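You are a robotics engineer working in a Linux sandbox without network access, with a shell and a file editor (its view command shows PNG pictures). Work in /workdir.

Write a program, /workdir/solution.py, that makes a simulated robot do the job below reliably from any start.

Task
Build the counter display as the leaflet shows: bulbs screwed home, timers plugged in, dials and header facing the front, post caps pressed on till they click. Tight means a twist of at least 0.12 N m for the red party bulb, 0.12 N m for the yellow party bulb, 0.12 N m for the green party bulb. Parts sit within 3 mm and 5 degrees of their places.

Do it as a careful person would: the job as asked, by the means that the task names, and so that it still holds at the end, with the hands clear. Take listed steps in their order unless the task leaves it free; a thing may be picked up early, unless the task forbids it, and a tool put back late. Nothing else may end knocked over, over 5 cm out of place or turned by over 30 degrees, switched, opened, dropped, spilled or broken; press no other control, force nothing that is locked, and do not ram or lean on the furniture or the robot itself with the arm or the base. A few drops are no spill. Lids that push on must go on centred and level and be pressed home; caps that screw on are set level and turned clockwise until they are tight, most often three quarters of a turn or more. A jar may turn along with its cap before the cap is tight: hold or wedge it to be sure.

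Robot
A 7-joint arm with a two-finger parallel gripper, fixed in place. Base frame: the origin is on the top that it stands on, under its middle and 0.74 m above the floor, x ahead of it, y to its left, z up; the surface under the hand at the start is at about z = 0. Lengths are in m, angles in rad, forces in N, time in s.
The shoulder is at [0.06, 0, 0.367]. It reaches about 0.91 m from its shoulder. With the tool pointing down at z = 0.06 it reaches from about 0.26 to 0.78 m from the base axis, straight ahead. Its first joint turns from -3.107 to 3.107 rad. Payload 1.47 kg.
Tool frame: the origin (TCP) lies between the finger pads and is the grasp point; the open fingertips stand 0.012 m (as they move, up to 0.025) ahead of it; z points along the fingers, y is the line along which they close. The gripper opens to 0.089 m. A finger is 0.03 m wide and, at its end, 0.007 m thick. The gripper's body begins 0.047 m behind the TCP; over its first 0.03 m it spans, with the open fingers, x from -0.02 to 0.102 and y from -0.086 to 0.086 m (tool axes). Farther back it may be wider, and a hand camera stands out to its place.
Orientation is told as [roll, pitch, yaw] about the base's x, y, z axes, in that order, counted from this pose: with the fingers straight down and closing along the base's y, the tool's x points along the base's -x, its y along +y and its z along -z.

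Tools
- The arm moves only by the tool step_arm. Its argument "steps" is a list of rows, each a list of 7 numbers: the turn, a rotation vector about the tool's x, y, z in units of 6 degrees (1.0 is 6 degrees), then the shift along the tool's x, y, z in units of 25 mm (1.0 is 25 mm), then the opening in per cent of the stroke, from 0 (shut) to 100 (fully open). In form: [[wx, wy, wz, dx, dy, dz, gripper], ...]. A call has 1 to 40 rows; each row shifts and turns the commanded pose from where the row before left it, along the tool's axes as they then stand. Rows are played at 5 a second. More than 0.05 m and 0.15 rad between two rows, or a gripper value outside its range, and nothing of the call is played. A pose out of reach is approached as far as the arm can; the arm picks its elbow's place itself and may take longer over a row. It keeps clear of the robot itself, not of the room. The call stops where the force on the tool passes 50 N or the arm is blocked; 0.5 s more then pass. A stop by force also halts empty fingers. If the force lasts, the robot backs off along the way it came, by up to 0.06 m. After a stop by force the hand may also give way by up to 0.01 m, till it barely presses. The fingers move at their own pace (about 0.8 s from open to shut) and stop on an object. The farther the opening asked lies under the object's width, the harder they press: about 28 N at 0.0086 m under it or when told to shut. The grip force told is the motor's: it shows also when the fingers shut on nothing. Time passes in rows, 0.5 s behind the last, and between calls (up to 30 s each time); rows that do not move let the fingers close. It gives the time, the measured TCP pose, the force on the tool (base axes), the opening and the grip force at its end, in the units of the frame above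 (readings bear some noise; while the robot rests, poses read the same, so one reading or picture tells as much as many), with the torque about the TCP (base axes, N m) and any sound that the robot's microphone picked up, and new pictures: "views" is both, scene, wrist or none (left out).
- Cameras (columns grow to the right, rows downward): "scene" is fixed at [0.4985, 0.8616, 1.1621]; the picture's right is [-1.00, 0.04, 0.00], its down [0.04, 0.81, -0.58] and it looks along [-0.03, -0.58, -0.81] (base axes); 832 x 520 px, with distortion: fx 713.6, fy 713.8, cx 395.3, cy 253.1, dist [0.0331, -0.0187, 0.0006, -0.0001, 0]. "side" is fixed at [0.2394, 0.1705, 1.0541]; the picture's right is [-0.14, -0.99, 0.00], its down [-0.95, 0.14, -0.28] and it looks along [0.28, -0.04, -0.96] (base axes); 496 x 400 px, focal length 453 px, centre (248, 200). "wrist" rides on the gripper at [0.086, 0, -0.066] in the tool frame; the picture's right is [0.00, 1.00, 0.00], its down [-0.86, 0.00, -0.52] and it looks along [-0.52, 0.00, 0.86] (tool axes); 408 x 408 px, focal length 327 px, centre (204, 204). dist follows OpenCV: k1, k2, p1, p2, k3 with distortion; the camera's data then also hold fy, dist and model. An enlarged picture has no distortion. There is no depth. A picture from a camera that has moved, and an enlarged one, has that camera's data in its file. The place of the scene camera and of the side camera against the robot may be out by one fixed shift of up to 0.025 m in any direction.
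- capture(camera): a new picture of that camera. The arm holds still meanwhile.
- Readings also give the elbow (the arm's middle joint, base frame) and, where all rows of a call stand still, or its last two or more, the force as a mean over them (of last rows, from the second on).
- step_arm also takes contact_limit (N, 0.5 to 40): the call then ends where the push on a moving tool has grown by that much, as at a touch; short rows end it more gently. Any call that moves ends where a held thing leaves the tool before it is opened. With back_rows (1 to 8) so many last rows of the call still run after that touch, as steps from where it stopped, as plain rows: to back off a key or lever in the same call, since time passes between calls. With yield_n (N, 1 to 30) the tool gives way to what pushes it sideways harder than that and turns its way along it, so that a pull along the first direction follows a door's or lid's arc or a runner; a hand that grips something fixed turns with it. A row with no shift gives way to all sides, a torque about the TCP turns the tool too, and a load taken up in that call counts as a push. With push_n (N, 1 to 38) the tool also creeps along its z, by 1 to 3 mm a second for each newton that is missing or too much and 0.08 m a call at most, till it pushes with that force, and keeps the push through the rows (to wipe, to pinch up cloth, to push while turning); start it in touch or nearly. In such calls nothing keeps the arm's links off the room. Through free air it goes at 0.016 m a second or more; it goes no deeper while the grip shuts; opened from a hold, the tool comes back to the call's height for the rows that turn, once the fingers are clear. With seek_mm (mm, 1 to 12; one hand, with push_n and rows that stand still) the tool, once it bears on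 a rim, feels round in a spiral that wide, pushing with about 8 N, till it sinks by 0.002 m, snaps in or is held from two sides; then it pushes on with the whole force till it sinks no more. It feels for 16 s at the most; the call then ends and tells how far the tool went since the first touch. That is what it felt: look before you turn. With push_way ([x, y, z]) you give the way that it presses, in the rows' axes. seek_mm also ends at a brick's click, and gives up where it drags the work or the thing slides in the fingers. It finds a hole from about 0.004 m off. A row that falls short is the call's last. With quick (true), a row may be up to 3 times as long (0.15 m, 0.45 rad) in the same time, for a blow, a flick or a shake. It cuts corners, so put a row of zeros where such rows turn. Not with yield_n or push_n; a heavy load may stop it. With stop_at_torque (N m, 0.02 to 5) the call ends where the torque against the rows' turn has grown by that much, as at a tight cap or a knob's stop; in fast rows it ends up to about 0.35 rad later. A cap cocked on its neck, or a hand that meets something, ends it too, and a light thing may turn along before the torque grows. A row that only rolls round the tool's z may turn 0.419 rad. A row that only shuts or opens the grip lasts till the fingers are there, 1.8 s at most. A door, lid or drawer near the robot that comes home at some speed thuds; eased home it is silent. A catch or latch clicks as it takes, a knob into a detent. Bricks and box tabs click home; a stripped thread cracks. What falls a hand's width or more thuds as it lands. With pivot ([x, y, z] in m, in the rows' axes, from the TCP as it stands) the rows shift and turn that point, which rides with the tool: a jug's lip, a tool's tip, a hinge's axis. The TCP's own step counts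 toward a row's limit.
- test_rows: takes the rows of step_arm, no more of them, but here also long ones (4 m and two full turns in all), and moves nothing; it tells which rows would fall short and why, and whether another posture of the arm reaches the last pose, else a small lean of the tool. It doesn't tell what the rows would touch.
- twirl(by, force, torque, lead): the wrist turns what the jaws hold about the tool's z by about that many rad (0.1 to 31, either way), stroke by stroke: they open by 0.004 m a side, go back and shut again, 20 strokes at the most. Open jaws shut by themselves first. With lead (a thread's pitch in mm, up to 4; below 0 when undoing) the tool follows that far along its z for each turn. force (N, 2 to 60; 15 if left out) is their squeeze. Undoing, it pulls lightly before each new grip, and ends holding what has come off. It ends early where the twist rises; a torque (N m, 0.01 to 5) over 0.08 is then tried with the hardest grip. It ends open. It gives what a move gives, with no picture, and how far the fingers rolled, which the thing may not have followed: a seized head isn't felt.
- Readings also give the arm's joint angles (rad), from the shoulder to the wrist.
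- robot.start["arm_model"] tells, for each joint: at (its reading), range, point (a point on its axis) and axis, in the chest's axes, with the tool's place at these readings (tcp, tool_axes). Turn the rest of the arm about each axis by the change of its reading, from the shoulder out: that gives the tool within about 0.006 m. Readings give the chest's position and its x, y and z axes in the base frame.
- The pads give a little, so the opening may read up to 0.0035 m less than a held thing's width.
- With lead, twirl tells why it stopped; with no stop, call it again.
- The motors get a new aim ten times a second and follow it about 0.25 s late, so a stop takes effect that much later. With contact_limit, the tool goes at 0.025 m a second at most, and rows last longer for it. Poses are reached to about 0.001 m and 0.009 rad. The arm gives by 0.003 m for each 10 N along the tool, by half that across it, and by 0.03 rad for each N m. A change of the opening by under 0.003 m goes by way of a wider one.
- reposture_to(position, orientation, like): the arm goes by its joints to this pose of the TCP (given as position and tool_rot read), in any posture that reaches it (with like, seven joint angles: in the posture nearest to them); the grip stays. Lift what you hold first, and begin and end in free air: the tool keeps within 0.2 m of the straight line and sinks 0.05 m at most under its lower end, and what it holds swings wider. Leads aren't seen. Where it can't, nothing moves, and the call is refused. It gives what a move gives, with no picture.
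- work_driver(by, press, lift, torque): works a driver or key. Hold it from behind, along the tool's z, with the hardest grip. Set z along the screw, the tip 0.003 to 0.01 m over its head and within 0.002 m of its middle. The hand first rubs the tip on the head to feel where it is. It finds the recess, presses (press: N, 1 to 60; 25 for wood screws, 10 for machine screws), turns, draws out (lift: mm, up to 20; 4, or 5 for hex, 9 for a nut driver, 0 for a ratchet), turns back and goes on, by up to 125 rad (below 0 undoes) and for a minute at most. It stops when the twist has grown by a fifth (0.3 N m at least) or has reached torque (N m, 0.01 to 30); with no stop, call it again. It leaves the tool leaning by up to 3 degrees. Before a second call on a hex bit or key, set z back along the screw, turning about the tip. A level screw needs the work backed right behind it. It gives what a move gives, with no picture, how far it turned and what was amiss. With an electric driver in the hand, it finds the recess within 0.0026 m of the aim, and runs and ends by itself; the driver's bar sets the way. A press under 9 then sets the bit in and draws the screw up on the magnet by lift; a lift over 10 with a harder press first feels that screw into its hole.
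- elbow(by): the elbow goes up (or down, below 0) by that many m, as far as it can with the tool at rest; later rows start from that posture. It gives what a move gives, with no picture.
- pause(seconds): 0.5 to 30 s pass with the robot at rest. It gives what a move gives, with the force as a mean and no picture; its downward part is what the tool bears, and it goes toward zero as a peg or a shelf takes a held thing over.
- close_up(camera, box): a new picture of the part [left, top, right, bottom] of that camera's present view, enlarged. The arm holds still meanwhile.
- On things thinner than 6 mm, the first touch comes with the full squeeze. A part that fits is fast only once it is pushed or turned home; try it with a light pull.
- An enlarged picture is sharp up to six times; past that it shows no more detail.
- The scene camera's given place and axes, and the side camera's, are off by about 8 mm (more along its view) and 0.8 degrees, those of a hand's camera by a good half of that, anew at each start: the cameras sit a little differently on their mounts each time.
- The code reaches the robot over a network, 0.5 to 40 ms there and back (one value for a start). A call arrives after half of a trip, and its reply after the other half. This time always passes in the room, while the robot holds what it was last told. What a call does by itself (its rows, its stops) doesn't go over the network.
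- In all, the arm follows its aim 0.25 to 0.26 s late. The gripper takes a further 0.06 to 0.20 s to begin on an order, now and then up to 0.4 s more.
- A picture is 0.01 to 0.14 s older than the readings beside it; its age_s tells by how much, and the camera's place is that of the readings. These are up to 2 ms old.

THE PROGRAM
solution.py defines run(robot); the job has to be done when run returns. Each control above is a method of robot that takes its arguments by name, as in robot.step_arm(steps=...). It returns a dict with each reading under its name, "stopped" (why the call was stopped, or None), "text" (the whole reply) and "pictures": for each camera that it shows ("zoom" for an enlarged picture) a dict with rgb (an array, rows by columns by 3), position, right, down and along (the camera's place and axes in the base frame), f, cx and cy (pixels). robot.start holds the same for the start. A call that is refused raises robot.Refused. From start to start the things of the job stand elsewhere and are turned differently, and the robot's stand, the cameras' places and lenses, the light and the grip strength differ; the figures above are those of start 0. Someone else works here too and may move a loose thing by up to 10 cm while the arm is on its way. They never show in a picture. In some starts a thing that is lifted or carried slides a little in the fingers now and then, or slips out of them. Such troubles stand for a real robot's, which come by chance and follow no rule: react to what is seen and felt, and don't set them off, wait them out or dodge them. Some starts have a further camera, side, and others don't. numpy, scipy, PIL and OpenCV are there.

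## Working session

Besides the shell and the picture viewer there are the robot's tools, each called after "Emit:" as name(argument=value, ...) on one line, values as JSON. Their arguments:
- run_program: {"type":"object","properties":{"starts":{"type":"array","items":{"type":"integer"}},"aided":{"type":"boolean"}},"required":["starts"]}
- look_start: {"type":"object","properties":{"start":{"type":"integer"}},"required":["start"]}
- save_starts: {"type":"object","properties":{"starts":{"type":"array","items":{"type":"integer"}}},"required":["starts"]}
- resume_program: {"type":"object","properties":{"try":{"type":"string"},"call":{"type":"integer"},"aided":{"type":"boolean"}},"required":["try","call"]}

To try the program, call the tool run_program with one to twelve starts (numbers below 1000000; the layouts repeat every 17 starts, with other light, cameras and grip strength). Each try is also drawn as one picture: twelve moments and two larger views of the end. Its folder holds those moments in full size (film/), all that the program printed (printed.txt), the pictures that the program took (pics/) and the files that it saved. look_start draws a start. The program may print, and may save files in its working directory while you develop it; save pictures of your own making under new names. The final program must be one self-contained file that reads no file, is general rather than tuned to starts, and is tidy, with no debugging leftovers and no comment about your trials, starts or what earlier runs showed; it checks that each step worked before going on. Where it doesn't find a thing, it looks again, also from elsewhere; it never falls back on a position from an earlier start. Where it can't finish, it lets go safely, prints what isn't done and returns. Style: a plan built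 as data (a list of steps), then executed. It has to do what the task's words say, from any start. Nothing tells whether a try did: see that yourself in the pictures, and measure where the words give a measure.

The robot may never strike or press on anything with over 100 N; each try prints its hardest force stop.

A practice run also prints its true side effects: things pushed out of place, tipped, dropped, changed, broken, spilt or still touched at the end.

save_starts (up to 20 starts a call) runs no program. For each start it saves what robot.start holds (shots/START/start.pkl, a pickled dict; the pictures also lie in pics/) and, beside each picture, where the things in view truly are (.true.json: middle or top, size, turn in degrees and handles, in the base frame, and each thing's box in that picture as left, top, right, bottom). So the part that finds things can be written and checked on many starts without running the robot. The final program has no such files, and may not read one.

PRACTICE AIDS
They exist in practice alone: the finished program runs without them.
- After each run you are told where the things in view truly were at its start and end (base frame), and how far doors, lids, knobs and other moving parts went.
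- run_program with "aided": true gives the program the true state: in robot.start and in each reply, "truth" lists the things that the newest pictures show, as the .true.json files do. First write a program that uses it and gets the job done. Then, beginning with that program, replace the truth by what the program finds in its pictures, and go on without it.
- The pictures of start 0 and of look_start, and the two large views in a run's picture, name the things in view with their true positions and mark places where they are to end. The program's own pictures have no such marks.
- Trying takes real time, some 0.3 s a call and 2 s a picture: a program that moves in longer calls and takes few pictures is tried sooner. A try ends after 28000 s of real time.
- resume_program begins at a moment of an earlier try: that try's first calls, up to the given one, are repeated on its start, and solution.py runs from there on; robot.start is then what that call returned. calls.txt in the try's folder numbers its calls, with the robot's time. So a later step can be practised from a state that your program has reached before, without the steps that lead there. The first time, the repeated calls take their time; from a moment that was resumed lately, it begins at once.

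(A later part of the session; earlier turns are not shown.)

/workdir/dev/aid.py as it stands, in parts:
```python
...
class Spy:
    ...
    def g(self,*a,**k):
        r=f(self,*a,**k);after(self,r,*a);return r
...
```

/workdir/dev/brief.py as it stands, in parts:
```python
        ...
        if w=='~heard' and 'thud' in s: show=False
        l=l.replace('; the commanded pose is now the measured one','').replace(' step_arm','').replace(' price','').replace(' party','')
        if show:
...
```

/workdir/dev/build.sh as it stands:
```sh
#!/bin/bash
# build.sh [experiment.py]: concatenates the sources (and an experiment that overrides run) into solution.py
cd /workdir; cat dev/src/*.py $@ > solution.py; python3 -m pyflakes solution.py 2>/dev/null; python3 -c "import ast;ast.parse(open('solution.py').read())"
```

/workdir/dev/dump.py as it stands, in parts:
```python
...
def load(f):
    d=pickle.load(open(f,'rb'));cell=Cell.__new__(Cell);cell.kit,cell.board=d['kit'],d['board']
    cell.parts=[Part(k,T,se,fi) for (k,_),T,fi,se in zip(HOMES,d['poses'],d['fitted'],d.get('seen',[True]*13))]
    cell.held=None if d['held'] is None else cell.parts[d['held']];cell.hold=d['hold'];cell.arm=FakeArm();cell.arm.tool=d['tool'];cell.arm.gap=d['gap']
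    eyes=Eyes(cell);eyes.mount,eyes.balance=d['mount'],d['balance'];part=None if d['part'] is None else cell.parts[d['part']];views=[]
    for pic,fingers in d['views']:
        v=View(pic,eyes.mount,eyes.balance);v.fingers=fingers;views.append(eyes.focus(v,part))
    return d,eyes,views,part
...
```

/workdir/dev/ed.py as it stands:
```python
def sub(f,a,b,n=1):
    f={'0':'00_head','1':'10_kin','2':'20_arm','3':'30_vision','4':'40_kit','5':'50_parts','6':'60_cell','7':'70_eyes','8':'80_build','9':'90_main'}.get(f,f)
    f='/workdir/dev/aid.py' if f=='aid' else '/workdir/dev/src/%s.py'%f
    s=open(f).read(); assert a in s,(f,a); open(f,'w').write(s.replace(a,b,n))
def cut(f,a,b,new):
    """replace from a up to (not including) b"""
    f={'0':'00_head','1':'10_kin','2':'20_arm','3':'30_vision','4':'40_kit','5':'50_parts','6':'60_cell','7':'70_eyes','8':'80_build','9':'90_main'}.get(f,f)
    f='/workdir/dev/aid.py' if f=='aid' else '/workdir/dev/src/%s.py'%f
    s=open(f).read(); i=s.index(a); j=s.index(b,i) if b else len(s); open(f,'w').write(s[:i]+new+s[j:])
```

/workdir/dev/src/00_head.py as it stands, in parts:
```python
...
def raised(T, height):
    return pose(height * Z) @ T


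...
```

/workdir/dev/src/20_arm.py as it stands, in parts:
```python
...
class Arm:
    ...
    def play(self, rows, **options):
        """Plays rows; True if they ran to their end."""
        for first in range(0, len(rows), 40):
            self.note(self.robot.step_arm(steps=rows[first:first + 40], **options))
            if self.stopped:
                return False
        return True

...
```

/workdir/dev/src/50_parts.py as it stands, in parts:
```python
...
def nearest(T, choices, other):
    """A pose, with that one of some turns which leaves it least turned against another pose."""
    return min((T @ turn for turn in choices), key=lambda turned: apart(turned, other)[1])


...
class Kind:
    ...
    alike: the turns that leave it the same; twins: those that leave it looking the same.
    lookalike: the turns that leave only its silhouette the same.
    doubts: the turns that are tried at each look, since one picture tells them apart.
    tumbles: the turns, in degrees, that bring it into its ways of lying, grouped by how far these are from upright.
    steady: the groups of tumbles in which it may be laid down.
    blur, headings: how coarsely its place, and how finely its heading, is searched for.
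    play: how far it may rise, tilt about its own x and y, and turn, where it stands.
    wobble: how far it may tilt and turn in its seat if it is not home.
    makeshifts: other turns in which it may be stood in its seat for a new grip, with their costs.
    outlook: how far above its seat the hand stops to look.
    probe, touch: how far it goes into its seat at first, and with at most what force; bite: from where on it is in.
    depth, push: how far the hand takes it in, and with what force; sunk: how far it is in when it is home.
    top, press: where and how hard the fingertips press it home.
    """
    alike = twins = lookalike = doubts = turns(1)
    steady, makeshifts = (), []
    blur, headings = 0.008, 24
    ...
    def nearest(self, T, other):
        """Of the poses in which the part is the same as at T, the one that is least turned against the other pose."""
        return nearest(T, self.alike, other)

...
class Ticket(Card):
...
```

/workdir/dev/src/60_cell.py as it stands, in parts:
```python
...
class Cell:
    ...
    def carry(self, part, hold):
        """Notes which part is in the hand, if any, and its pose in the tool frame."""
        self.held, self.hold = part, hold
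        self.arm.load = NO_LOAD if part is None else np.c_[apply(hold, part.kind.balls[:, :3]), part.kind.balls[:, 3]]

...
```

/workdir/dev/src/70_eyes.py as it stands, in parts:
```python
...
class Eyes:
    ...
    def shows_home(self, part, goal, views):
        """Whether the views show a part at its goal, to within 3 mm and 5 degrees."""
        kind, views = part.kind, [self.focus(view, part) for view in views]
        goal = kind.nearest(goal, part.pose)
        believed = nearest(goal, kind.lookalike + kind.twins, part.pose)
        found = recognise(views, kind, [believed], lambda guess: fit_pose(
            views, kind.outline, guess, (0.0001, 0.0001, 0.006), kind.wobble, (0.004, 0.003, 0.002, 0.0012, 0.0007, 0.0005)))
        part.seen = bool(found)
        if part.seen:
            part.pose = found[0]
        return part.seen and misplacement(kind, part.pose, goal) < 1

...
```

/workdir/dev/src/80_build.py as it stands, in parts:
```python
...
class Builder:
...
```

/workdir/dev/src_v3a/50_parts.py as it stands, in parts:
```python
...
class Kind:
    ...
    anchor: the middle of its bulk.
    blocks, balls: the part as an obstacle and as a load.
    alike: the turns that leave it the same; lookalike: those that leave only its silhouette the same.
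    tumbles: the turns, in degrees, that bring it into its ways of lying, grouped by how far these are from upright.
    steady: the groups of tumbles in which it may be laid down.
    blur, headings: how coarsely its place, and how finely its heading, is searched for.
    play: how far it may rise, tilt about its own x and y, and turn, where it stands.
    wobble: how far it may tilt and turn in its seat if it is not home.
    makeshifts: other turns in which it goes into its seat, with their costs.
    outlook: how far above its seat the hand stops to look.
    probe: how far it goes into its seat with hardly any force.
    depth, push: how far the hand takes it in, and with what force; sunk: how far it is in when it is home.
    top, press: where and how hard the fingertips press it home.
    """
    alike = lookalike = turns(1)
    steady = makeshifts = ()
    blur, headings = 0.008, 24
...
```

```bash
cd /workdir; LIM=3 python dev/brief.py 29 | cut -c1-150 | grep -v "^ spot.*False" | head -90
```

```text
##### /workdir/runs/029_start34
== slot in the red ticket call 28 t=77
 touch 46 foot [-71.9 -65.2 41.4] goal [-72. -66. 37.2] F [ 0.9 -1.4 -0.1]
 ~stopped 47 stopped in row 2: it sank and bears again, or is held from two sides
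 feel 47 [-71.9 -65.2 41.4] -> [-71.9 -64.9 34.8] stopped in row 2: it sank and bears again, or is held from two sides err [ 0.3 1.4 -0.2] yaw 0 tilt 
== slot in the green ticket call 73 t=164
 hold 85 foot shift [ 0.7 0. -0. ] turn [ 0. 1.1 -0.1] err [-0.5 -1.6 -0.8] yaw 0 tilt 1.5/2 sup 1.00 n 112
 NOT DONE [] [] calls 95 real 261 cpu 75 pics 29
##### /workdir/runs/029_start40
 study 15 - 19 dial timer True at [374. 177. 35.] views 2 err [-0.9 0.5 -3. ] yaw 0 tilt 0.0/0 sup 0.94 n 190 cpu 13
== slot in the red ticket call 24 t=74
 touch 42 foot [-71.4 -67.2 43.4] goal [-72. -66. 37.2] F [-0.5 -0.9 0.2]
 ~stopped 43 stopped in row 2: it sank and bears again, or is held from two sides
 feel 43 [-71.4 -67.2 43.4] -> [-71.9 -64.7 34.7] stopped in row 2: it sank and bears again, or is held from two sides err [ 0.5 1.1 -0.3] yaw 0 tilt 
== slot in the yellow ticket call 48 t=120
 touch 64 foot [ 1.2 -65.2 43.5] goal [ -0. -66. 37.2] F [-0.6 -0.4 0.5]
 ~stopped 65 stopped in row 2: it sank and bears again, or is held from two sides
 feel 65 [ 1.2 -65.2 43.5] -> [ 0.7 -68. 34.5] stopped in row 2: it sank and bears again, or is held from two sides err [-0.2 -0.8 -0.5] yaw 0 tilt 0.
== slot in the green ticket call 70 t=161
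 ~slide 85 green ticket [0.4 0. 5.2] tilt 1
 touch 86 foot [ 72.7 -66.5 46.8] goal [ 72. -66. 37.2] F [-0.5 0.6 -0.5]
 feel 87 [ 72.7 -66.5 46.8] -> [ 72.7 -68. 39.4] None err [-0.2 -1.3 4.4] yaw 0 tilt 0.3/3
 sunk 90 4.5 of 9.2
 NOT DONE [] [] calls 96 real 287 cpu 73 pics 27
##### /workdir/runs/029_start41
== slot in the red ticket call 25 t=68
 hold 40 foot shift [0.3 0.5 0.1] turn [-0.2 3.5 0.2] err [-0.4 -1.2 -0.4] yaw 0 tilt 3.6/2 sup 0.94 n 121
 touch 46 foot [-71.6 -67.2 37.9] goal [-72. -66. 37.2] F [-1.6 0.7 -0.6]
== slot in the yellow ticket call 51 t=112
 touch 66 foot [ 1.1 -64.7 43.7] goal [ 0. -66. 37.2] F [-1.3 -0.1 -0.4]
 ~stopped 67 stopped in row 2: it sank and bears again, or is held from two sides
 feel 67 [ 1.1 -64.7 43.7] -> [ -1.1 -67.2 34.6] stopped in row 2: it sank and bears again, or is held from two sides err [-0.5 -0.9 -0.4] yaw 0 tilt 
== slot in the green ticket call 72 t=152
 touch 88 foot [ 71.1 -66.1 42.6] goal [ 72. -66. 37.2] F [-2.2 -0.1 2. ]
 ~stopped 89 stopped in row 2: it sank and bears again, or is held from two sides
 feel 89 [ 71.1 -66.1 42.6] -> [ 71.9 -67.1 34.5] stopped in row 2: it sank and bears again, or is held from two sides err [ 0.3 -0.8 -0.5] yaw 0 tilt
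 NOT DONE [] [] calls 96 real 267 cpu 67 pics 29
##### /workdir/runs/029_start48
== slot in the red ticket call 29 t=84
 touch 47 foot [-71.7 -66.8 40.8] goal [-72. -66. 37.2] F [-0.9 0. -1.7]
== slot in the yellow ticket call 53 t=127
 ~stopped 65 stopped in row 12: the held thing left the tool
 ~moved 65 t=147 yellow ticket [-210. 135. 67.] -> [-139. 124. 11.] yaw -90.0 -90.0 tilt 90 tcp [-93. 72. 170.]
slot in the yellow ticket: the part has left the fingers
 choose 74 lean 0 seat 90 roll 0 w 50 stopover [ 96. 151. 10.] tilt 89
 touch 86 foot [ 96. 150.3 10.7] goal [ 95.6 151. 0.5] F [ 0.2 -1.3 0.4]
 ~stopped 99 stopped in row 8: the held thing left the tool
slot in the yellow ticket: the part has left the fingers
 hold 115 foot shift [-1.2 -0.4 1.2] turn [-0. -0.1 0. ] err [-0.5 -1.6 1. ] yaw 0 tilt 0.4/0 sup 0.99 n 133
 confirm 128 False views 3 35.95 err [-1.2 0.2 0.8] yaw 0 tilt 0.8/0 true off [ 0.9 -0. -0. ] sup 0.94 n 194
slot in the yellow ticket: it does not sit in its place
 hold 139 foot shift [ 1.3 -0.5 -0.9] turn [-0.1 3.6 0.2] err [-1.2 -2.3 0.3] yaw 1 tilt 3.5/3 sup 0.98 n 124
 confirm 154 False views 3 35.93 err [-0.3 -0. 1. ] yaw 0 tilt 0.7/0 true off [-0.1 -0. -0. ] sup 0.97 n 199
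slot in the yellow ticket: it does not sit in its place
 confirm 177 False views 3 35.99 err [-1.1 0.1 0.8] yaw 0 tilt 0.9/0 true off [ 0.9 -0. -0. ] sup 0.98 n 201
slot in the yellow ticket: it does not sit in its place
 hold 188 foot shift [ 0.9 -0.6 -0.4] turn [-0.2 3.1 0.2] err [-1.1 -2. 0.3] yaw 0 tilt 2.9/2 sup 0.98 n 122
 touch 286 foot [ 1.2 -64.8 44.2] goal [ 0. -66. 37.2] F [0.3 0.4 0.9]
 ~stopped 287 stopped in row 2: it sank and bears again, or is held from two sides
 feel 287 [ 1.2 -64.8 44.2] -> [ 0.8 -67.3 35.2] stopped in row 2: it sank and bears again, or is held from two sides err [-0.2 -1.2 0.2] yaw 0 tilt 0
== slot in the green ticket call 296 t=482
 hold 311 foot shift [ 0.4 -0.7 -0.1] turn [-0.1 1.8 0. ] err [-0.3 -2.1 -0.1] yaw 0 tilt 1.8/1 sup 0.98 n 123
 touch 314 foot [ 71.6 -66.8 41.5] goal [ 72. -66. 37.2] F [-0.7 -0.5 -0.3]
 ~stopped 315 stopped in row 2: it sank and bears again, or is held from two sides
 feel 315 [ 71.6 -66.8 41.5] -> [ 72.5 -66.9 35.2] stopped in row 2: it sank and bears again, or is held from two sides err [-0.3 -1.7 0.2] yaw 0 tilt
 NOT DONE ['slot in the yellow ticket'] [] calls 324 real 550 cpu 148 pics 91
##### /workdir/runs/029_start53
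 study 17 - 21 dial timer True at [381. 136. 35.] views 2 err [-0.8 0.4 -3. ] yaw 0 tilt 0.0/0 sup 0.91 n 185 cpu 12
== slot in the red ticket call 27 t=84
 hold 41 foot shift [ 0.7 -0.3 -0.8] turn [ 0. 3.2 -0.1] err [-0.6 -1.3 -0.6] yaw 0 tilt 3.2/2 sup 0.99 n 127
== slot in the yellow ticket call 50 t=126
 hold 63 foot shift [ 0. -0.3 0.3] turn [-0.1 1.6 0. ] err [-0.6 -1.9 -0.6] yaw 0 tilt 1.9/1 sup 0.99 n 125
== slot in the green ticket call 72 t=163
 hold 88 foot shift [ 0.7 -0.2 -0.5] turn [-0.2 2.8 0.1] err [-0.2 -1.9 -0.1] yaw 1 tilt 2.8/2 sup 0.99 n 124
 NOT DONE [] [] calls 98 real 271 cpu 77 pics 29
##### /workdir/runs/029_start54
 study 13 - 17 red bulb True at [260. 192. 35.] views 2 err [-1.3 -2.3 0.8] yaw - tilt 9.8/0 sup 0.87 n 109 cpu 7
 study 17 - 21 dial timer True at [369. 145. 35.] views 2 err [ 0.6 0. -3. ] yaw 0 tilt 0.0/0 sup 0.94 n 192 cpu 13
== slot in the red ticket call 30 t=98
 touch 47 foot [-71.9 -65.3 39.7] goal [-72. -66. 37.2] F [ 4. 0.5 -1.5]
 confirm 52 True views 1 0.30 err [ 1.2 -1. 0.1] yaw 0 tilt 1.0/0 true off [-1.6 0.2 0. ] sup 0.79 n 54
== slot in the yellow ticket call 52 t=141
 ~slide 64 yellow ticket [0.4 0.1 4.2] tilt 1
 hold 65 foot shift [ 0.2 -0.3 3.6] turn [-0.1 1.1 0. ] err [ 0.1 -0.9 -0.6] yaw 0 tilt 1.1/2 sup 0.86 n 140
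 touch 68 foot [ -0.5 -66.8 40.9] goal [ -0. -66. 37.2] F [-0.6 -0.2 -1.3]
== slot in the green ticket call 73 t=178
 ~slide 89 close_up green ticket [-1.8 1.1 4.4] tilt 1
 hold 88 foot shift [-1. -0.3 0.2] turn [-0. 1.1 -0.1] err [ 1.4 -0.1 3.4] yaw 0 tilt 0.8/1 sup 0.53 n 87
 touch 91 foot [ 70.5 -67. 47.5] goal [ 72. -66. 37.2] F [-0.6 -0.2 0.8]
 touch 92 foot [ 70.6 -67. 47.5] goal [ 72. -66. 37.2] F [0.3 0.4 0.4]
```

```bash
cd /workdir/dev; cat > /tmp/e1.py <<'E'
from ed import *
sub('7',"""        goal = kind.nearest(goal, part.pose)
        believed = nearest(goal, kind.lookalike + kind.twins, part.pose)
""","""        goal = nearest(goal, kind.alike + kind.twins, part.pose)
        believed = nearest(goal, kind.lookalike, part.pose)
""")
sub('5',"makeshifts: other turns in which it may be stood in its seat for a new grip, with their costs.","makeshifts: other turns in which it goes into its seat, with their costs.")
E
PYTHONPATH=. python /tmp/e1.py
cat > exp_face.py <<'E'
ONLY=('ticket',)
Ticket.grips=[g for g in Ticket.grips if g.width<0.01]
_take=Builder.take
SL=[0.004,0.008,0.013]
def take(self,part,grip):
    _take(self,part,grip)
    if SL: s=SL.pop(0);print(' fake',s);self.cell.carry(part,inv(self.arm.tool)@raised(self.arm.tool@self.cell.hold,s))
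Builder.take=take
E
cd ..; bash dev/build.sh dev/aid.py dev/exp_face.py; sed -i 's/^    print(. .\*2900+/    print(/' dev/aid.py; grep -n "NOT DONE" dev/aid.py | cut -c1-60
```

```text
149:    print('NOT DONE',[s.title for s in plan if s.state!=
```

```bash
cd /workdir; sed -i "s/^    print('NOT DONE'/    print(' '*2900+'NOT DONE'/" dev/aid.py; bash dev/build.sh dev/aid.py dev/exp_face.py; grep -c "2900" solution.py
```

```text
1
```

Emit:
run_program(starts=[51,58,54,57], aided=true)

```text
start 51: the program ran to its end; ended at 272 s after 140 calls; force stops 0; side effects: none; picture: runs/030_start51/film.png
truly, at the start (base frame, m): grooved post middle [0.694, 0.289, 0.098], turned -135.0 degrees; grooved post middle [0.764, 0.218, 0.098], turned -135.0 degrees; header board middle [0.786, 0.296, 0.074], turned -45.0 degrees; red price ticket middle [0.697, 0.172, 0.027], turned -135.0 degrees; yellow price ticket middle [0.747, 0.123, 0.027], turned -135.0 degrees; green price ticket middle [0.648, 0.222, 0.027], turned -135.0 degrees; post cap middle [0.63, 0.331, 0.018], turned -135.0 degrees; post cap middle [0.581, 0.282, 0.018], turned -135.0 degrees; red party bulb middle [0.372, -0.224, 0.048], turned -34.0 degrees; yellow party bulb middle [0.255, -0.079, 0.048], turned -135.0 degrees; green party bulb middle [0.319, -0.142, 0.048], turned -135.0 degrees; dial timer middle [0.199, -0.185, 0.04], turned -135.0 degrees; dial timer middle [0.291, -0.277, 0.04], turned -135.0 degrees; display plinth middle [0.443, 0.081, 0.04], turned -135.0 degrees; display kit board middle [0.492, 0.031, 0.019], turned -135.0 degrees; blue tape gun middle [0.117, -0.352, 0.029], turned -43.0 degrees
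truly, at the end (base frame, m): grooved post middle [0.694, 0.289, 0.098], turned -135.0 degrees; grooved post middle [0.764, 0.218, 0.098], turned -135.0 degrees; header board middle [0.786, 0.296, 0.074], turned -45.0 degrees; red price ticket middle [0.448, 0.178, 0.053], turned -135.0 degrees; yellow price ticket middle [0.396, 0.127, 0.053], turned -135.0 degrees; green price ticket middle [0.345, 0.076, 0.053], turned -135.0 degrees; post cap middle [0.63, 0.332, 0.018], turned -135.0 degrees; post cap middle [0.581, 0.282, 0.018], turned -135.0 degrees; red party bulb middle [0.372, -0.224, 0.048], turned -34.0 degrees; yellow party bulb middle [0.255, -0.079, 0.048], turned -135.0 degrees; green party bulb middle [0.319, -0.142, 0.048], turned -135.0 degrees; dial timer middle [0.199, -0.185, 0.04], turned -135.0 degrees; dial timer middle [0.291, -0.277, 0.04], turned -135.0 degrees; display plinth middle [0.443, 0.081, 0.04], turned -135.0 degrees; display kit board middle [0.492, 0.031, 0.019], turned -135.0 degrees; display leaflet middle [0.698, -0.152, 0.133], turned -135.0 degrees
                                                                                                                                                                                                                                                                                                                                                                                                                                                                                                                                                                                                                                                                                                                                                                                                                                                                                                                                                                                                                                                                                                                                                                                                                                                                                                                                    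                                                                                                                                                                                                                                                                                                                                                                                                                                                                                                                                                                                                                                                                                                                                                                                                                                                                                                                                                                                                                                                                                                                                                                                                               NOT DONE [] [] calls 140 real 250 cpu 69 pics 30

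start 58: the program ran to its end; ended at 305 s after 338 calls; force stops 0; side effects: none; picture: runs/030_start58/film.png
truly, at the start (base frame, m): grooved post middle [0.286, 0.145, 0.098], turned -90.0 degrees; grooved post middle [0.386, 0.145, 0.098], turned -90.0 degrees; header board middle [0.346, 0.215, 0.074], turned 0.0 degrees; red price ticket middle [0.371, 0.065, 0.027], turned -90.0 degrees; yellow price ticket middle [0.441, 0.065, 0.027], turned -90.0 degrees; green price ticket middle [0.301, 0.065, 0.027], turned -90.0 degrees; post cap middle [0.211, 0.13, 0.018], turned -90.0 degrees; post cap middle [0.211, 0.06, 0.018], turned -90.0 degrees; red party bulb middle [0.416, -0.425, 0.048], turned -90.0 degrees; yellow party bulb middle [0.254, -0.442, 0.048], turned -141.0 degrees; green party bulb middle [0.326, -0.425, 0.048], turned -90.0 degrees; dial timer middle [0.271, -0.54, 0.04], turned -90.0 degrees; dial timer middle [0.401, -0.54, 0.04], turned -90.0 degrees; display leaflet middle [0.596, -0.18, 0.133], turned -90.0 degrees; display kit board middle [0.326, -0.18, 0.019], turned -90.0 degrees; shipping label middle [0.243, 0.365, 0.075], turned -90.0 degrees
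truly, at the end (base frame, m): grooved post middle [0.286, 0.145, 0.098], turned -90.0 degrees; grooved post middle [0.386, 0.145, 0.098], turned -90.0 degrees; header board middle [0.346, 0.215, 0.074], turned 0.0 degrees; red price ticket middle [0.371, 0.065, 0.027], turned -90.0 degrees; yellow price ticket middle [0.19, -0.18, 0.053], turned -90.0 degrees; green price ticket middle [0.19, -0.252, 0.053], turned -90.0 degrees; post cap middle [0.211, 0.13, 0.018], turned -90.0 degrees; post cap middle [0.211, 0.06, 0.018], turned -90.0 degrees; red party bulb middle [0.416, -0.425, 0.048], turned -90.0 degrees; yellow party bulb middle [0.254, -0.442, 0.048], turned -141.0 degrees; green party bulb middle [0.326, -0.425, 0.048], turned -90.0 degrees; dial timer middle [0.271, -0.54, 0.04], turned -90.0 degrees; dial timer middle [0.401, -0.54, 0.04], turned -90.0 degrees; display plinth middle [0.256, -0.18, 0.04], turned -90.0 degrees; display kit board middle [0.326, -0.18, 0.019], turned -90.0 degrees
                                                                                                                                                                                                                                                                                                                                                                                                                                                                                                                                                                                                                                                                                                                                                                                                                                                                                                                                                                                                                                                                                                                                                                                                                                                                                                                                                                                                                            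                                                                                                                                                                                                                                                                                                                                                                                                                                                                                                                                                                                                                                                                                                                                                                                                                                                                                                                                                                                                                                                                                               NOT DONE ['slot in the red ticket'] [] calls 338 real 321 cpu 95 pics 46

start 54: the program ran to its end; ended at 356 s after 158 calls; force stops 0; side effects: none; picture: runs/030_start54/film.png
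truly, at the start (base frame, m): grooved post middle [0.286, 0.645, 0.098], turned -90.0 degrees; grooved post middle [0.386, 0.645, 0.098], turned -90.0 degrees; header board middle [0.346, 0.715, 0.074], turned 0.0 degrees; red price ticket middle [0.371, 0.565, 0.027], turned -90.0 degrees; yellow price ticket middle [0.441, 0.565, 0.027], turned -90.0 degrees; green price ticket middle [0.301, 0.565, 0.027], turned -90.0 degrees; post cap middle [0.211, 0.63, 0.018], turned -90.0 degrees; post cap middle [0.211, 0.56, 0.018], turned -90.0 degrees; red party bulb middle [0.436, 0.068, 0.048], turned 159.0 degrees; yellow party bulb middle [0.236, 0.08, 0.048], turned -89.0 degrees; green party bulb middle [0.326, 0.075, 0.048], turned -90.0 degrees; dial timer middle [0.254, 0.032, 0.035], turned 126.0 degrees; dial timer middle [0.398, -0.031, 0.04], turned 12.0 degrees; display plinth middle [0.256, 0.32, 0.04], turned -90.0 degrees; display kit board middle [0.326, 0.32, 0.019], turned -90.0 degrees; display leaflet middle [0.596, 0.32, 0.133], turned -90.0 degrees
truly, at the end (base frame, m): grooved post middle [0.286, 0.645, 0.098], turned -90.0 degrees; grooved post middle [0.386, 0.645, 0.098], turned -90.0 degrees; header board middle [0.346, 0.715, 0.074], turned 0.0 degrees; red price ticket middle [0.189, 0.393, 0.053], turned -90.0 degrees; yellow price ticket middle [0.19, 0.32, 0.053], turned -90.0 degrees; green price ticket middle [0.189, 0.248, 0.053], turned -90.0 degrees; post cap middle [0.211, 0.63, 0.018], turned -90.0 degrees; post cap middle [0.211, 0.56, 0.018], turned -90.0 degrees; red party bulb middle [0.436, 0.068, 0.048], turned 159.0 degrees; yellow party bulb middle [0.236, 0.08, 0.048], turned -89.0 degrees; green party bulb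 middle [0.326, 0.075, 0.048], turned -90.0 degrees; dial timer middle [0.254, 0.032, 0.035], turned 127.0 degrees; dial timer middle [0.398, -0.031, 0.04], turned 12.0 degrees; display plinth middle [0.256, 0.32, 0.04], turned -90.0 degrees; display kit board middle [0.326, 0.32, 0.019], turned -90.0 degrees; display leaflet middle [0.596, 0.32, 0.133], turned -90.0 degrees
                                                                                                                                                                                                                                                                                                                                                                                                                                                                                                                                                                                                                                                                                                                                                                                                                                                                                                                                                                                                                                                                                                                                                                                                                                                                                                                                                                                                                                                                                                                                                                                                                                                                                                                                                                                                                                                                                                                                                                                                                                                                                                      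                                                                                                                                                                                                                                                                                                                                                                                                                                            NOT DONE [] [] calls 158 real 346 cpu 140 pics 37

start 57: the program ran to its end; ended at 262 s after 134 calls; force stops 0; side effects: none; picture: runs/030_start57/film.png
truly, at the start (base frame, m): grooved post middle [0.658, 0.254, 0.098], turned -135.0 degrees; grooved post middle [0.729, 0.183, 0.098], turned -135.0 degrees; header board middle [0.75, 0.261, 0.074], turned -45.0 degrees; red price ticket middle [0.662, 0.137, 0.027], turned -135.0 degrees; yellow price ticket middle [0.711, 0.088, 0.027], turned -135.0 degrees; green price ticket middle [0.612, 0.187, 0.027], turned -135.0 degrees; post cap middle [0.595, 0.296, 0.018], turned -135.0 degrees; post cap middle [0.545, 0.233, 0.018], turned -40.0 degrees; red party bulb middle [0.347, -0.241, 0.048], turned -135.0 degrees; yellow party bulb middle [0.22, -0.114, 0.048], turned -135.0 degrees; green party bulb middle [0.284, -0.178, 0.048], turned -135.0 degrees; dial timer middle [0.163, -0.22, 0.04], turned -135.0 degrees; dial timer middle [0.264, -0.314, 0.04], turned 11.0 degrees; display plinth middle [0.407, 0.045, 0.04], turned -135.0 degrees; display kit board middle [0.457, -0.004, 0.019], turned -135.0 degrees
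truly, at the end (base frame, m): grooved post middle [0.658, 0.254, 0.098], turned -135.0 degrees; grooved post middle [0.729, 0.183, 0.098], turned -135.0 degrees; header board middle [0.75, 0.261, 0.074], turned -45.0 degrees; red price ticket middle [0.412, 0.143, 0.053], turned -135.0 degrees; yellow price ticket middle [0.361, 0.092, 0.053], turned -135.0 degrees; green price ticket middle [0.31, 0.041, 0.053], turned -135.0 degrees; post cap middle [0.595, 0.296, 0.018], turned -135.0 degrees; post cap middle [0.545, 0.233, 0.018], turned -40.0 degrees; red party bulb middle [0.347, -0.241, 0.048], turned -135.0 degrees; yellow party bulb middle [0.22, -0.114, 0.048], turned -135.0 degrees; green party bulb middle [0.284, -0.178, 0.048], turned -135.0 degrees; dial timer middle [0.163, -0.22, 0.04], turned -135.0 degrees; dial timer middle [0.264, -0.314, 0.04], turned 11.0 degrees; display plinth middle [0.407, 0.045, 0.04], turned -135.0 degrees; display kit board middle [0.457, -0.004, 0.019], turned -135.0 degrees; display leaflet middle [0.647, -0.195, 0.133], turned -135.0 degrees
                                                                                                                                                                                                                                                                                                                                                                                                                                                                                                                                                                                                                                                                                                                                                                                                                                                                                                                                                                                                                                                                                                                                                                                                                                                                                                                                        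                                                                                                                                                                                                                                                                                                                                                                                                                                                                                                                                                                                                                                                                                                                                                                                                                                                                                                                                                                                                                                                                                                                                                                                                           NOT DONE [] [] calls 134 real 243 cpu 70 pics 28
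```

```bash
cd /workdir; r=$(ls runs | tail -1 | cut -c1-3); for d in runs/${r}_*; do echo "## $d"; awk '/== slot in the red/,0' $d/printed.txt | sed 's/  */ /g; s/; the commanded pose is now the measured one//; s/ price//; s/ step_arm//; s/ goal.*//' | cut -c1-110 | grep -v '^ spot.*True\|choose\|plinth' | head -45; done
```

```text
## runs/030_start51
== slot in the red ticket call 28 t=72
 fake 0.004
 touch 48 foot [-71.2 -66.2 47. ]
 sunk 53 6.5 of 9.2
 confirm 57 True views 1 0.22 err [-0. -1. -0.6] yaw 0 tilt 0.6/0 true off [-0.3 0.4 -0. ] sup 0.83 n 55
== slot in the yellow ticket call 57 t=126
 fake 0.008
 touch 75 foot [ 2.3 -66.8 48.6]
 touch 77 foot [ 2.9 -65.8 48.8]
 touch 79 foot [ 3.1 -66.6 48.5]
 touch 81 foot [ 2.7 -66.1 48.5]
 touch 83 foot [ -2.6 -65.6 45.1]
 touch 84 foot [ -2.9 -66.2 45.7]
 sunk 87 8.8 of 9.2
 confirm 91 True views 1 0.25 err [-0.2 0.3 0.8] yaw 0 tilt 0.9/0 true off [ 0.2 -0.3 -0. ] sup 0.94 n 64
== slot in the green ticket call 91 t=184
 fake 0.013
 touch 106 foot [-245.5 44.5 22.1]
slot in the green ticket: it lies badly in the hand
 spot 111 green ticket False err [ 0.3 0.7 13.1] yaw 1 tilt 1.5/0 sup 0.34 n 31
 spot 111 green ticket False err [ 0.3 0.7 13.1] yaw 1 tilt 1.5/0 sup 0.34 n 31
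 study 111 - 116 green ticket True at [-245. 43. 35.] views 2 err [0.1 0.5 0. ] yaw 0 tilt 0.0/0 sup 0.91 n 86
 find 111 green ticket True err [0.1 0.5 0. ] yaw 0 tilt 0.0/0 cpu 6.2
 touch 131 foot [ 71.2 -66.3 46.2]
 sunk 134 9.3 of 9.2
 confirm 138 True views 1 0.28 err [-0.6 0.1 0.1] yaw -1 tilt 1.2/0 true off [ 0.6 -0. -0. ] sup 0.90 n 61
 NOT DONE [] [] calls 140 real 250 cpu 69 pics 30
## runs/030_start54
== slot in the red ticket call 32 t=122
 fake 0.004
 touch 49 foot [-72.1 -66.1 45.3]
 touch 50 foot [-70.9 -65.5 46.5]
 touch 52 foot [-71.9 -65.7 38.5]
 sunk 55 5.7 of 9.2
 confirm 59 True views 1 0.24 err [ 1.5 -0.4 0.1] yaw 0 tilt 0.5/0 true off [-1.8 -0.3 -0. ] sup 0.88 n 60
== slot in the yellow ticket call 59 t=177
 fake 0.008
 touch 75 foot [-244.7 185.4 16. ]
slot in the yellow ticket: it lies badly in the hand
 spot 81 yellow ticket False err [ 1.7 -1. 7. ] yaw 0 tilt 1.3/0 sup 0.48 n 43
 spot 81 yellow ticket False err [ 1.7 -1. 7. ] yaw 0 tilt 1.3/0 sup 0.48 n 43
 study 81 - 86 yellow ticket True at [-245. 184. 35.] views 2 err [ 0.7 -1.2 0. ] yaw 0 tilt 0.0/0 sup 0.90 n 
 find 81 yellow ticket True err [ 0.7 -1.2 0. ] yaw 0 tilt 0.0/0 cpu 6.3
 fake 0.013
 touch 97 foot [-243.1 186. 22.4]
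slot in the yellow ticket: it lies badly in the hand
 spot 103 yellow ticket False err [ 0.2 -0.4 13.4] yaw 0 tilt 1.0/0 sup 0.23 n 21
 spot 103 yellow ticket False err [ 0.2 -0.4 13.4] yaw 0 tilt 1.0/0 sup 0.23 n 21
 study 103 - 108 yellow ticket True at [-243. 184. 35.] views 2 err [ 0.2 -0.9 0. ] yaw 1 tilt 0.0/0 sup 0.89 
 find 103 yellow ticket True err [ 0.2 -0.9 0. ] yaw 1 tilt 0.0/0 cpu 7.6
 touch 123 foot [ -1.9 -66.2 47.3]
 sunk 126 9.4 of 9.2
 confirm 130 True views 1 0.22 err [ 1. -1.1 0. ] yaw 0 tilt 0.7/0 true off [-1.2 0.4 -0. ] sup 0.88 n 60
== slot in the green ticket call 130 t=306
 touch 149 foot [ 70.7 -65.6 47. ]
 touch 150 foot [ 71.3 -65.1 40.7]
 sunk 152 9.2 of 9.2
 confirm 156 True views 1 0.28 err [ 0.6 -0.3 -0.3] yaw 0 tilt 0.7/0 true off [-1. -0.5 -0. ] sup 0.87 n 59
 NOT DONE [] [] calls 158 real 346 cpu 140 pics 37
## runs/030_start57
== slot in the red ticket call 23 t=61
 fake 0.004
 touch 43 foot [-71.6 -66.4 46.5]
 touch 44 foot [-71.5 -66.4 46.5]
 touch 46 foot [-72.8 -65.7 39.1]
 sunk 49 5.1 of 9.2
 confirm 53 True views 1 0.15 err [ 1.2 0.1 -0.1] yaw 0 tilt 0.7/0 true off [-1.1 -0. -0. ] sup 1.00 n 68
== slot in the yellow ticket call 53 t=119
 fake 0.008
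 touch 69 foot [ 3.7 -65.7 49.2]
 touch 71 foot [ 2.2 -65.7 49.1]
 touch 73 foot [ 3.9 -66.3 49.2]
 touch 75 foot [ 3. -66.4 49.2]
 touch 77 foot [ -1.8 -66.2 45.2]
 touch 78 foot [ -1.8 -65.7 40.2]
 sunk 80 9.3 of 9.2
 confirm 84 True views 1 0.22 err [1.3 0.3 0.4] yaw 0 tilt 1.0/0 true off [-1.3 -0.1 -0. ] sup 0.99 n 67
== slot in the green ticket call 84 t=171
 fake 0.013
 touch 99 foot [-246.4 44.7 21.9]
slot in the green ticket: it lies badly in the hand
 spot 104 green ticket False err [-0.5 0.9 12.9] yaw 0 tilt 1.5/0 sup 0.38 n 34
 spot 104 green ticket False err [-0.5 0.9 12.9] yaw 0 tilt 1.5/0 sup 0.38 n 34
 study 104 - 109 green ticket True at [-245. 43. 35.] views 2 err [0.3 1. 0. ] yaw 0 tilt 0.0/0 sup 0.95 n 121
 find 104 green ticket True err [0.3 1. 0. ] yaw 0 tilt 0.0/0 cpu 6.0
 touch 124 foot [ 72.3 -66.5 46.9]
 touch 125 foot [ 70.9 -65.8 46.6]
 sunk 128 9.0 of 9.2
 confirm 132 True views 1 0.22 err [1.1 0.3 0.3] yaw 0 tilt 1.0/0 true off [-1. -0.1 -0. ] sup 1.00 n 68
 NOT DONE [] [] calls 134 real 243 cpu 70 pics 28
## runs/030_start58
== slot in the red ticket call 17 t=43
slot in the red ticket: there is no way to take hold of it
slot in the red ticket: there is no way to take hold of it
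slot in the red ticket: there is no way to take hold of it
slot in the red ticket: there is no way to take hold of it
slot in the red ticket: there is no way to take hold of it
slot in the red ticket: there is no way to take hold of it
slot in the red ticket: there is no way to take hold of it
slot in the red ticket: there is no way to take hold of it
slot in the red ticket: there is no way to take hold of it
slot in the red ticket: there is no way to take hold of it
== slot in the yellow ticket call 237 t=142
 fake 0.004
 touch 252 foot [ -3.2 -64.7 45.8]
 touch 253 foot [ -0. -65.3 45.8]
 touch 254 foot [ 0.8 -65.3 46.1]
 touch 255 foot [ 0.1 -65.7 41.7]
 touch 256 foot [ 0.4 -65.6 39.9]
 sunk 259 4.2 of 9.2
 confirm 264 True views 1 0.22 err [-0.3 -0.5 0.5] yaw -1 tilt 0.3/0 true off [0.3 0.9 0. ] sup 0.94 n 64
== slot in the green ticket call 264 t=185
 fake 0.008
 touch 279 foot [-244.7 45.5 16.8]
slot in the green ticket: it lies badly in the hand
 spot 285 green ticket False err [-0.7 0.1 7.8] yaw 0 tilt 0.3/0 sup 0.47 n 42
 spot 285 green ticket False err [-0.7 0.1 7.8] yaw 0 tilt 0.3/0 sup 0.47 n 42
 study 285 - 291 green ticket True at [-244. 42. 35.] views 2 err [-0.5 -0.4 -0. ] yaw 1 tilt 0.0/0 sup 0.87 n
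 find 285 green ticket True err [-0.5 -0.4 -0. ] yaw 1 tilt 0.0/0 cpu 6.0
 fake 0.013
 touch 302 foot [-243.7 45.6 22. ]
slot in the green ticket: it lies badly in the hand
 spot 308 green ticket False err [ 0.3 0. 13. ] yaw 0 tilt 0.6/0 sup 0.39 n 35
 spot 308 green ticket False err [ 0.3 0. 13. ] yaw 0 tilt 0.6/0 sup 0.39 n 35
 study 308 - 313 green ticket True at [-243. 43. 35.] views 2 err [ 0.1 -0.1 -0. ] yaw 0 tilt 0.0/0 sup 0.73 n
 find 308 green ticket True err [ 0.1 -0.1 -0. ] yaw 0 tilt 0.0/0 cpu 4.2
 touch 328 foot [ 72.3 -66.1 46.2]
 touch 329 foot [ 72.4 -65.8 47.5]
 sunk 332 9.3 of 9.2
 confirm 336 True views 1 0.41 err [-0.4 -0.7 1.1] yaw 0 tilt 1.6/0 true off [0.1 0.3 0. ] sup 0.91 n 62
 NOT DONE ['slot in the red ticket'] [] calls 338 real 321 cpu 95 pics 46
```

```bash
cd /workdir; head -30 runs/030_start58/printed.txt | cut -c1-160; sed -n 14,45p runs/030_start58/calls.txt | tr '\n' ';'; sed -n 95,165p dev/src/10_kin.py
```

```text
 align 6 sup 0.94 n 853 kit [ 255.8 -179.7] -90.02 mount [2.7 1.6 6.3] [ 1.3 -0.8 -1. ]
 align 6 sup 0.94 n 853 kit [ 255.8 -179.7] -90.02 mount [2.7 1.6 6.3] [ 1.3 -0.8 -1. ]
 spot 5 red party bulb True err [-0.2 -0.4  0.3] yaw - tilt 0.0/0 sup 1.00 n 48
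 spot 5 yellow party bulb False err [-17.3 -18.4   0.2] yaw - tilt 0.0/0 sup 0.10 n 5
 spot 5 green party bulb True err [-0.1 -0.5  0.2] yaw - tilt 0.0/0 sup 1.00 n 48
 spot 5 dial timer True err [ 0.5 -1.3 -1.7] yaw -1 tilt 1.6/0 sup 0.87 n 88
 spot 5 dial timer True err [ 0.7 -0.7 -1.5] yaw 0 tilt 1.3/0 sup 0.86 n 86
 spot 13 red price ticket True err [-0.5  1.3  0. ] yaw 0 tilt 3.6/0 sup 0.90 n 43
 spot 13 yellow price ticket True err [-0.   0.3 -0. ] yaw -1 tilt 0.5/0 sup 0.85 n 67
 spot 13 green price ticket True err [-0.4 -0.9  0. ] yaw 0 tilt 1.0/0 sup 0.92 n 44
 spot 13 grooved post True err [-0.  -0.4 -0.5] yaw 0 tilt 0.2/0 sup 0.93 n 97
 spot 13 grooved post True err [ 0.4 -0.3 -0.5] yaw 0 tilt 0.1/0 sup 0.94 n 98
 spot 13 header board True err [-0.3 -0.2 -0.1] yaw 0 tilt 0.5/0 sup 0.97 n 86
 spot 13 post cap True err [-0.5 -1.8  0. ] yaw 0 tilt 0.0/0 sup 0.84 n 37
 spot 13 post cap True err [-0.1 -1.7  0. ] yaw 2 tilt 0.0/0 sup 0.86 n 38
 spot 5 yellow party bulb False err [-17.3 -18.4   0.2] yaw - tilt 0.0/0 sup 0.10 n 5
 study 13 - 17 yellow party bulb True at [270. -10.  35.] views 2 err [-0.2 -0.1  0.2] yaw - tilt 0.0/0 sup 0.93 n 112 cpu 5
 find 5 yellow party bulb True err [-0.2 -0.1  0.2] yaw - tilt 0.0/0 cpu 5.6
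== slot in the red ticket call 17 t=43
 spot 20 red price ticket True err [-0.2 -1.3 -0.1] yaw 0 tilt 1.5/0 sup 0.97 n 78
 spot 39 red price ticket True err [-0.2 -0.9 -0.1] yaw 0 tilt 0.9/0 sup 0.90 n 72
 spot 39 yellow price ticket True err [-0.2 -1.1 -0. ] yaw 0 tilt 1.6/0 sup 1.00 n 48
 spot 39 green price ticket True err [-0.5 -1.4 -0.1] yaw 0 tilt 3.0/0 sup 0.94 n 75
 spot 39 grooved post True err [-0.3 -0.6 -0.5] yaw 1 tilt 0.1/0 sup 0.87 n 75
slot in the red ticket: there is no way to take hold of it
 spot 42 red price ticket True err [-0.3 -1.1 -0.1] yaw 0 tilt 1.5/0 sup 0.97 n 78
 spot 61 red price ticket True err [-0.3 -0.7 -0.1] yaw 0 tilt 0.8/0 sup 0.90 n 72
 spot 61 yellow price ticket True err [-0.3 -0.9 -0. ] yaw 0 tilt 1.8/0 sup 1.00 n 48
 spot 61 green price ticket True err [-0.5 -0.8 -0.1] yaw 0 tilt 1.8/0 sup 0.94 n 75
 spot 61 grooved post True err [-0.7 -0.7 -0.5] yaw 0 tilt 0.1/0 sup 0.86 n 75
14 36.8 s reposture_to;15 36.8 s capture;16 43.1 s reposture_to;17 43.1 s capture;18 50.8 s reposture_to;19 51.7 s step_arm;20 51.7 s capture;21 52.3 s test_rows;22 52.3 s test_rows;23 52.3 s test_rows;24 52.3 s test_rows;25 52.3 s test_rows;26 52.3 s test_rows;27 52.4 s test_rows;28 52.4 s test_rows;29 52.4 s test_rows;30 52.4 s test_rows;31 52.4 s test_rows;32 52.4 s test_rows;33 52.4 s test_rows;34 52.4 s test_rows;35 52.4 s test_rows;36 52.5 s test_rows;37 55.4 s step_arm;38 56.9 s reposture_to;39 56.9 s capture;40 60.0 s reposture_to;41 60.9 s step_arm;42 60.9 s capture;43 61.7 s test_rows;44 61.7 s test_rows;45 61.7 s test_rows;        self.low, self.high = np.array(model['range']).T
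        self.points = np.array(model['point']) + chest
        self.axes = unit(np.array(model['axis']))
        self.tool = np.eye(4)
        self.tool[:3, :3] = Rotation.from_matrix(np.array(model['tool_axes']).T).as_matrix()
        self.tool[:3, 3] = np.array(model['tcp']) + chest
        self.shoulder = self.points[1]

    def forward(self, q):
        """Tool poses, and a point on each joint's axis with its direction."""
        T = np.tile(np.eye(4), (len(q), 1, 1))
        points, axes = np.zeros((2, len(q), 7, 3))
        for i, (point, axis) in enumerate(zip(self.points, self.axes)):
            points[:, i] = T[:, :3, :3] @ point + T[:, :3, 3]
            axes[:, i] = T[:, :3, :3] @ axis
            K, angle = np.cross(np.eye(3), axis), (q[:, i] - self.at[i])[:, None, None]
            T[:, :3, :3] = T[:, :3, :3] @ (np.eye(3) + np.sin(angle) * K + (1 - np.cos(angle)) * (K @ K))
            T[:, :3, 3] = points[:, i] - T[:, :3, :3] @ point
        return T @ self.tool, points, axes

    def solve(self, goals, q=None):
        """Postures for the goal poses with the elbow up, or else near the given ones; and which were reached.

        The elbow may be folded a little past its end: in a straight move the arm makes up for that by swinging it out.
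        """
        fresh = q is None
        if fresh:
            q = np.tile((0, 0, 0, 2.0, 0, 1.1, 0), (len(goals), 1))
            wrists = goals[:, :3, 3] - 0.27 * goals[:, :3, 2] - self.shoulder
            q[:, 0] = np.arctan2(wrists[:, 1], wrists[:, 0])
            across = self.forward(q)[0][:, :3, :3].transpose(0, 2, 1) @ goals[:, :3, 0, None]
            q[:, 6] = np.arctan2(across[:, 1, 0], across[:, 0, 0])
        q = np.array(q, float)
        for step in range(30):
            easing = fresh and step < 15
            T, points, axes = self.forward(q)
            turn = Rotation.from_matrix(goals[:, :3, :3] @ T[:, :3, :3].transpose(0, 2, 1)).as_rotvec()
            error = np.hstack([goals[:, :3, 3] - T[:, :3, 3], 0.3 * turn])
            reached = norm(error, axis=1) < 1e-4
            if reached.all() and not easing:
                break
            J = np.concatenate([np.cross(axes, T[:, None, :3, 3] - points), 0.3 * axes], axis=2).transpose(0, 2, 1)
            wish = -easing * q * (0, 0, 0.3, 0, 0.1, 0, 0)
            rest = np.linalg.solve(J @ J.transpose(0, 2, 1) + 1e-4 * np.eye(6), error[..., None] - J @ wish[..., None])
            change = wish + (J.transpose(0, 2, 1) @ rest)[..., 0]
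            q += change / np.maximum(np.abs(change).max(1, keepdims=True) / 0.4, 1)
            q[:, :6] = np.clip(q[:, :6], self.low[:6], self.high[:6] + (0, 0, 0, 0.06, 0, 0))
            if fresh:
                q[:, 4] = np.clip(q[:, 4], -1.5, 1.5)
            if easing:
                q[:, 6] = wrap(q[:, 6])
        return q, reached & (np.abs(q[:, 6]) < self.high[6])

    def body(self, q, balls):
        """Centres and radii of the balls that stand for the forearm and for what the tool carries."""
        T, points, axes = self.forward(q)
        forearm = points[:, 5, None] - axes[:, 4, None] * np.arange(0, 0.31, 0.06)[:, None]
        centres = np.concatenate([forearm, points[:, 3, None], carried(T, balls)], axis=1)
        return centres, np.r_[np.full(7, 0.06), balls[:, 3]]

    def awkwardness(self, q):
        """Grows near the joints' ends, with the elbow or forearm turned out and with the arm or the wrist straight."""
        wrist = self.forward(q)[1][:, 5]
        span = norm(self.points[3] - self.shoulder) + norm(self.points[5] - self.points[3])
        stretch = np.maximum(norm(wrist - self.shoulder, axis=1) - span + 0.03, 0) / 0.03
        folded = np.maximum(q[:, 3] - self.high[3] + 0.2, 0) / 0.2
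        rolled = np.maximum(np.abs(q[:, 6]) - 0.8 * self.high[6], 0) / (0.2 * self.high[6])
        straight = np.maximum(0.25 - np.abs(q[:, 5]), 0) / 0.25
        return 2 * stretch ** 2 + folded ** 2 + 2 * rolled ** 2 + straight ** 2 + 0.2 * q[:, 2] ** 2 + 0.1 * q[:, 4] ** 2
```

```bash
cd /workdir; ls runs/030_start58 runs/030_start58/film | head -70 | tr '\n' ' '; ls runs/030_start58/pics | tail -5; python - <<'E'
import pickle,glob
d=pickle.load(open(sorted(glob.glob('/workdir/runs/026_start48/d*_confirm12.pkl'))[-1],'rb'))
for t in d['truth']:
    if 'plinth' in t['name'] or 'timer' in t['name'] or 'red party' in t['name']: print(t)
E
```

```text
runs/030_start58: calls.txt d0005_spot0.pkl d0005_spot1.pkl d0005_spot2.pkl d0005_spot3.pkl d0005_spot4.pkl d0013_spot10.pkl d0013_spot11.pkl d0013_spot12.pkl d0013_spot5.pkl d0013_spot6.pkl d0013_spot7.pkl d0013_spot8.pkl d0013_spot9.pkl d0015_study1.pkl d0020_spot5.pkl d0039_spot5.pkl d0039_spot6.pkl d0039_spot7.pkl d0039_spot9.pkl d0042_spot5.pkl d0061_spot5.pkl d0061_spot6.pkl d0061_spot7.pkl d0061_spot9.pkl d0064_spot5.pkl d0083_spot5.pkl d0083_spot6.pkl d0083_spot7.pkl d0083_spot9.pkl d0086_spot5.pkl d0105_spot5.pkl d0105_spot6.pkl d0105_spot7.pkl d0105_spot9.pkl d0108_spot5.pkl d0127_spot5.pkl d0127_spot6.pkl d0127_spot7.pkl d0127_spot9.pkl d0130_spot5.pkl d0149_spot5.pkl d0149_spot6.pkl d0149_spot7.pkl d0149_spot9.pkl d0152_spot5.pkl d0171_spot5.pkl d0171_spot6.pkl d0171_spot7.pkl d0171_spot9.pkl d0174_spot5.pkl d0193_spot5.pkl d0193_spot6.pkl d0193_spot7.pkl d0193_spot9.pkl d0196_spot5.pkl d0215_spot5.pkl d0215_spot6.pkl d0215_spot7.pkl d0215_spot9.pkl d0218_spot5.pkl d0237_spot5.pkl d0237_spot6.pkl d0237_spot7.pkl d0237_spot9.pkl d0239_spot6.pkl d0244_spot6.pkl d0264_confirm6.pkl d0267_spot7.pkl 356_wrist.png
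368_wrist.json
368_wrist.png
370_wrist.json
370_wrist.png
{'name': 'red party bulb', 'centre': [0.263, 0.094, 0.083], 'size': [0.045, 0.045, 0.078], 'yaw': 76.0, 'tilt': 0, 'foot_top_z': [0.043, 0.122]}
{'name': 'dial timer', 'centre': [0.236, 0.171, 0.066], 'size': [0.052, 0.088, 0.056], 'yaw': -90.0, 'tilt': 0, 'foot_top_z': [0.038, 0.095]}
{'name': 'dial timer', 'centre': [0.235, -0.127, 0.066], 'size': [0.052, 0.088, 0.056], 'yaw': -90.0, 'tilt': 0, 'foot_top_z': [0.038, 0.094]}
{'name': 'display plinth', 'centre': [0.257, 0.022, 0.04], 'size': [0.36, 0.17, 0.061], 'yaw': -90.0, 'tilt': 0, 'foot_top_z': [0.009, 0.07]}
```

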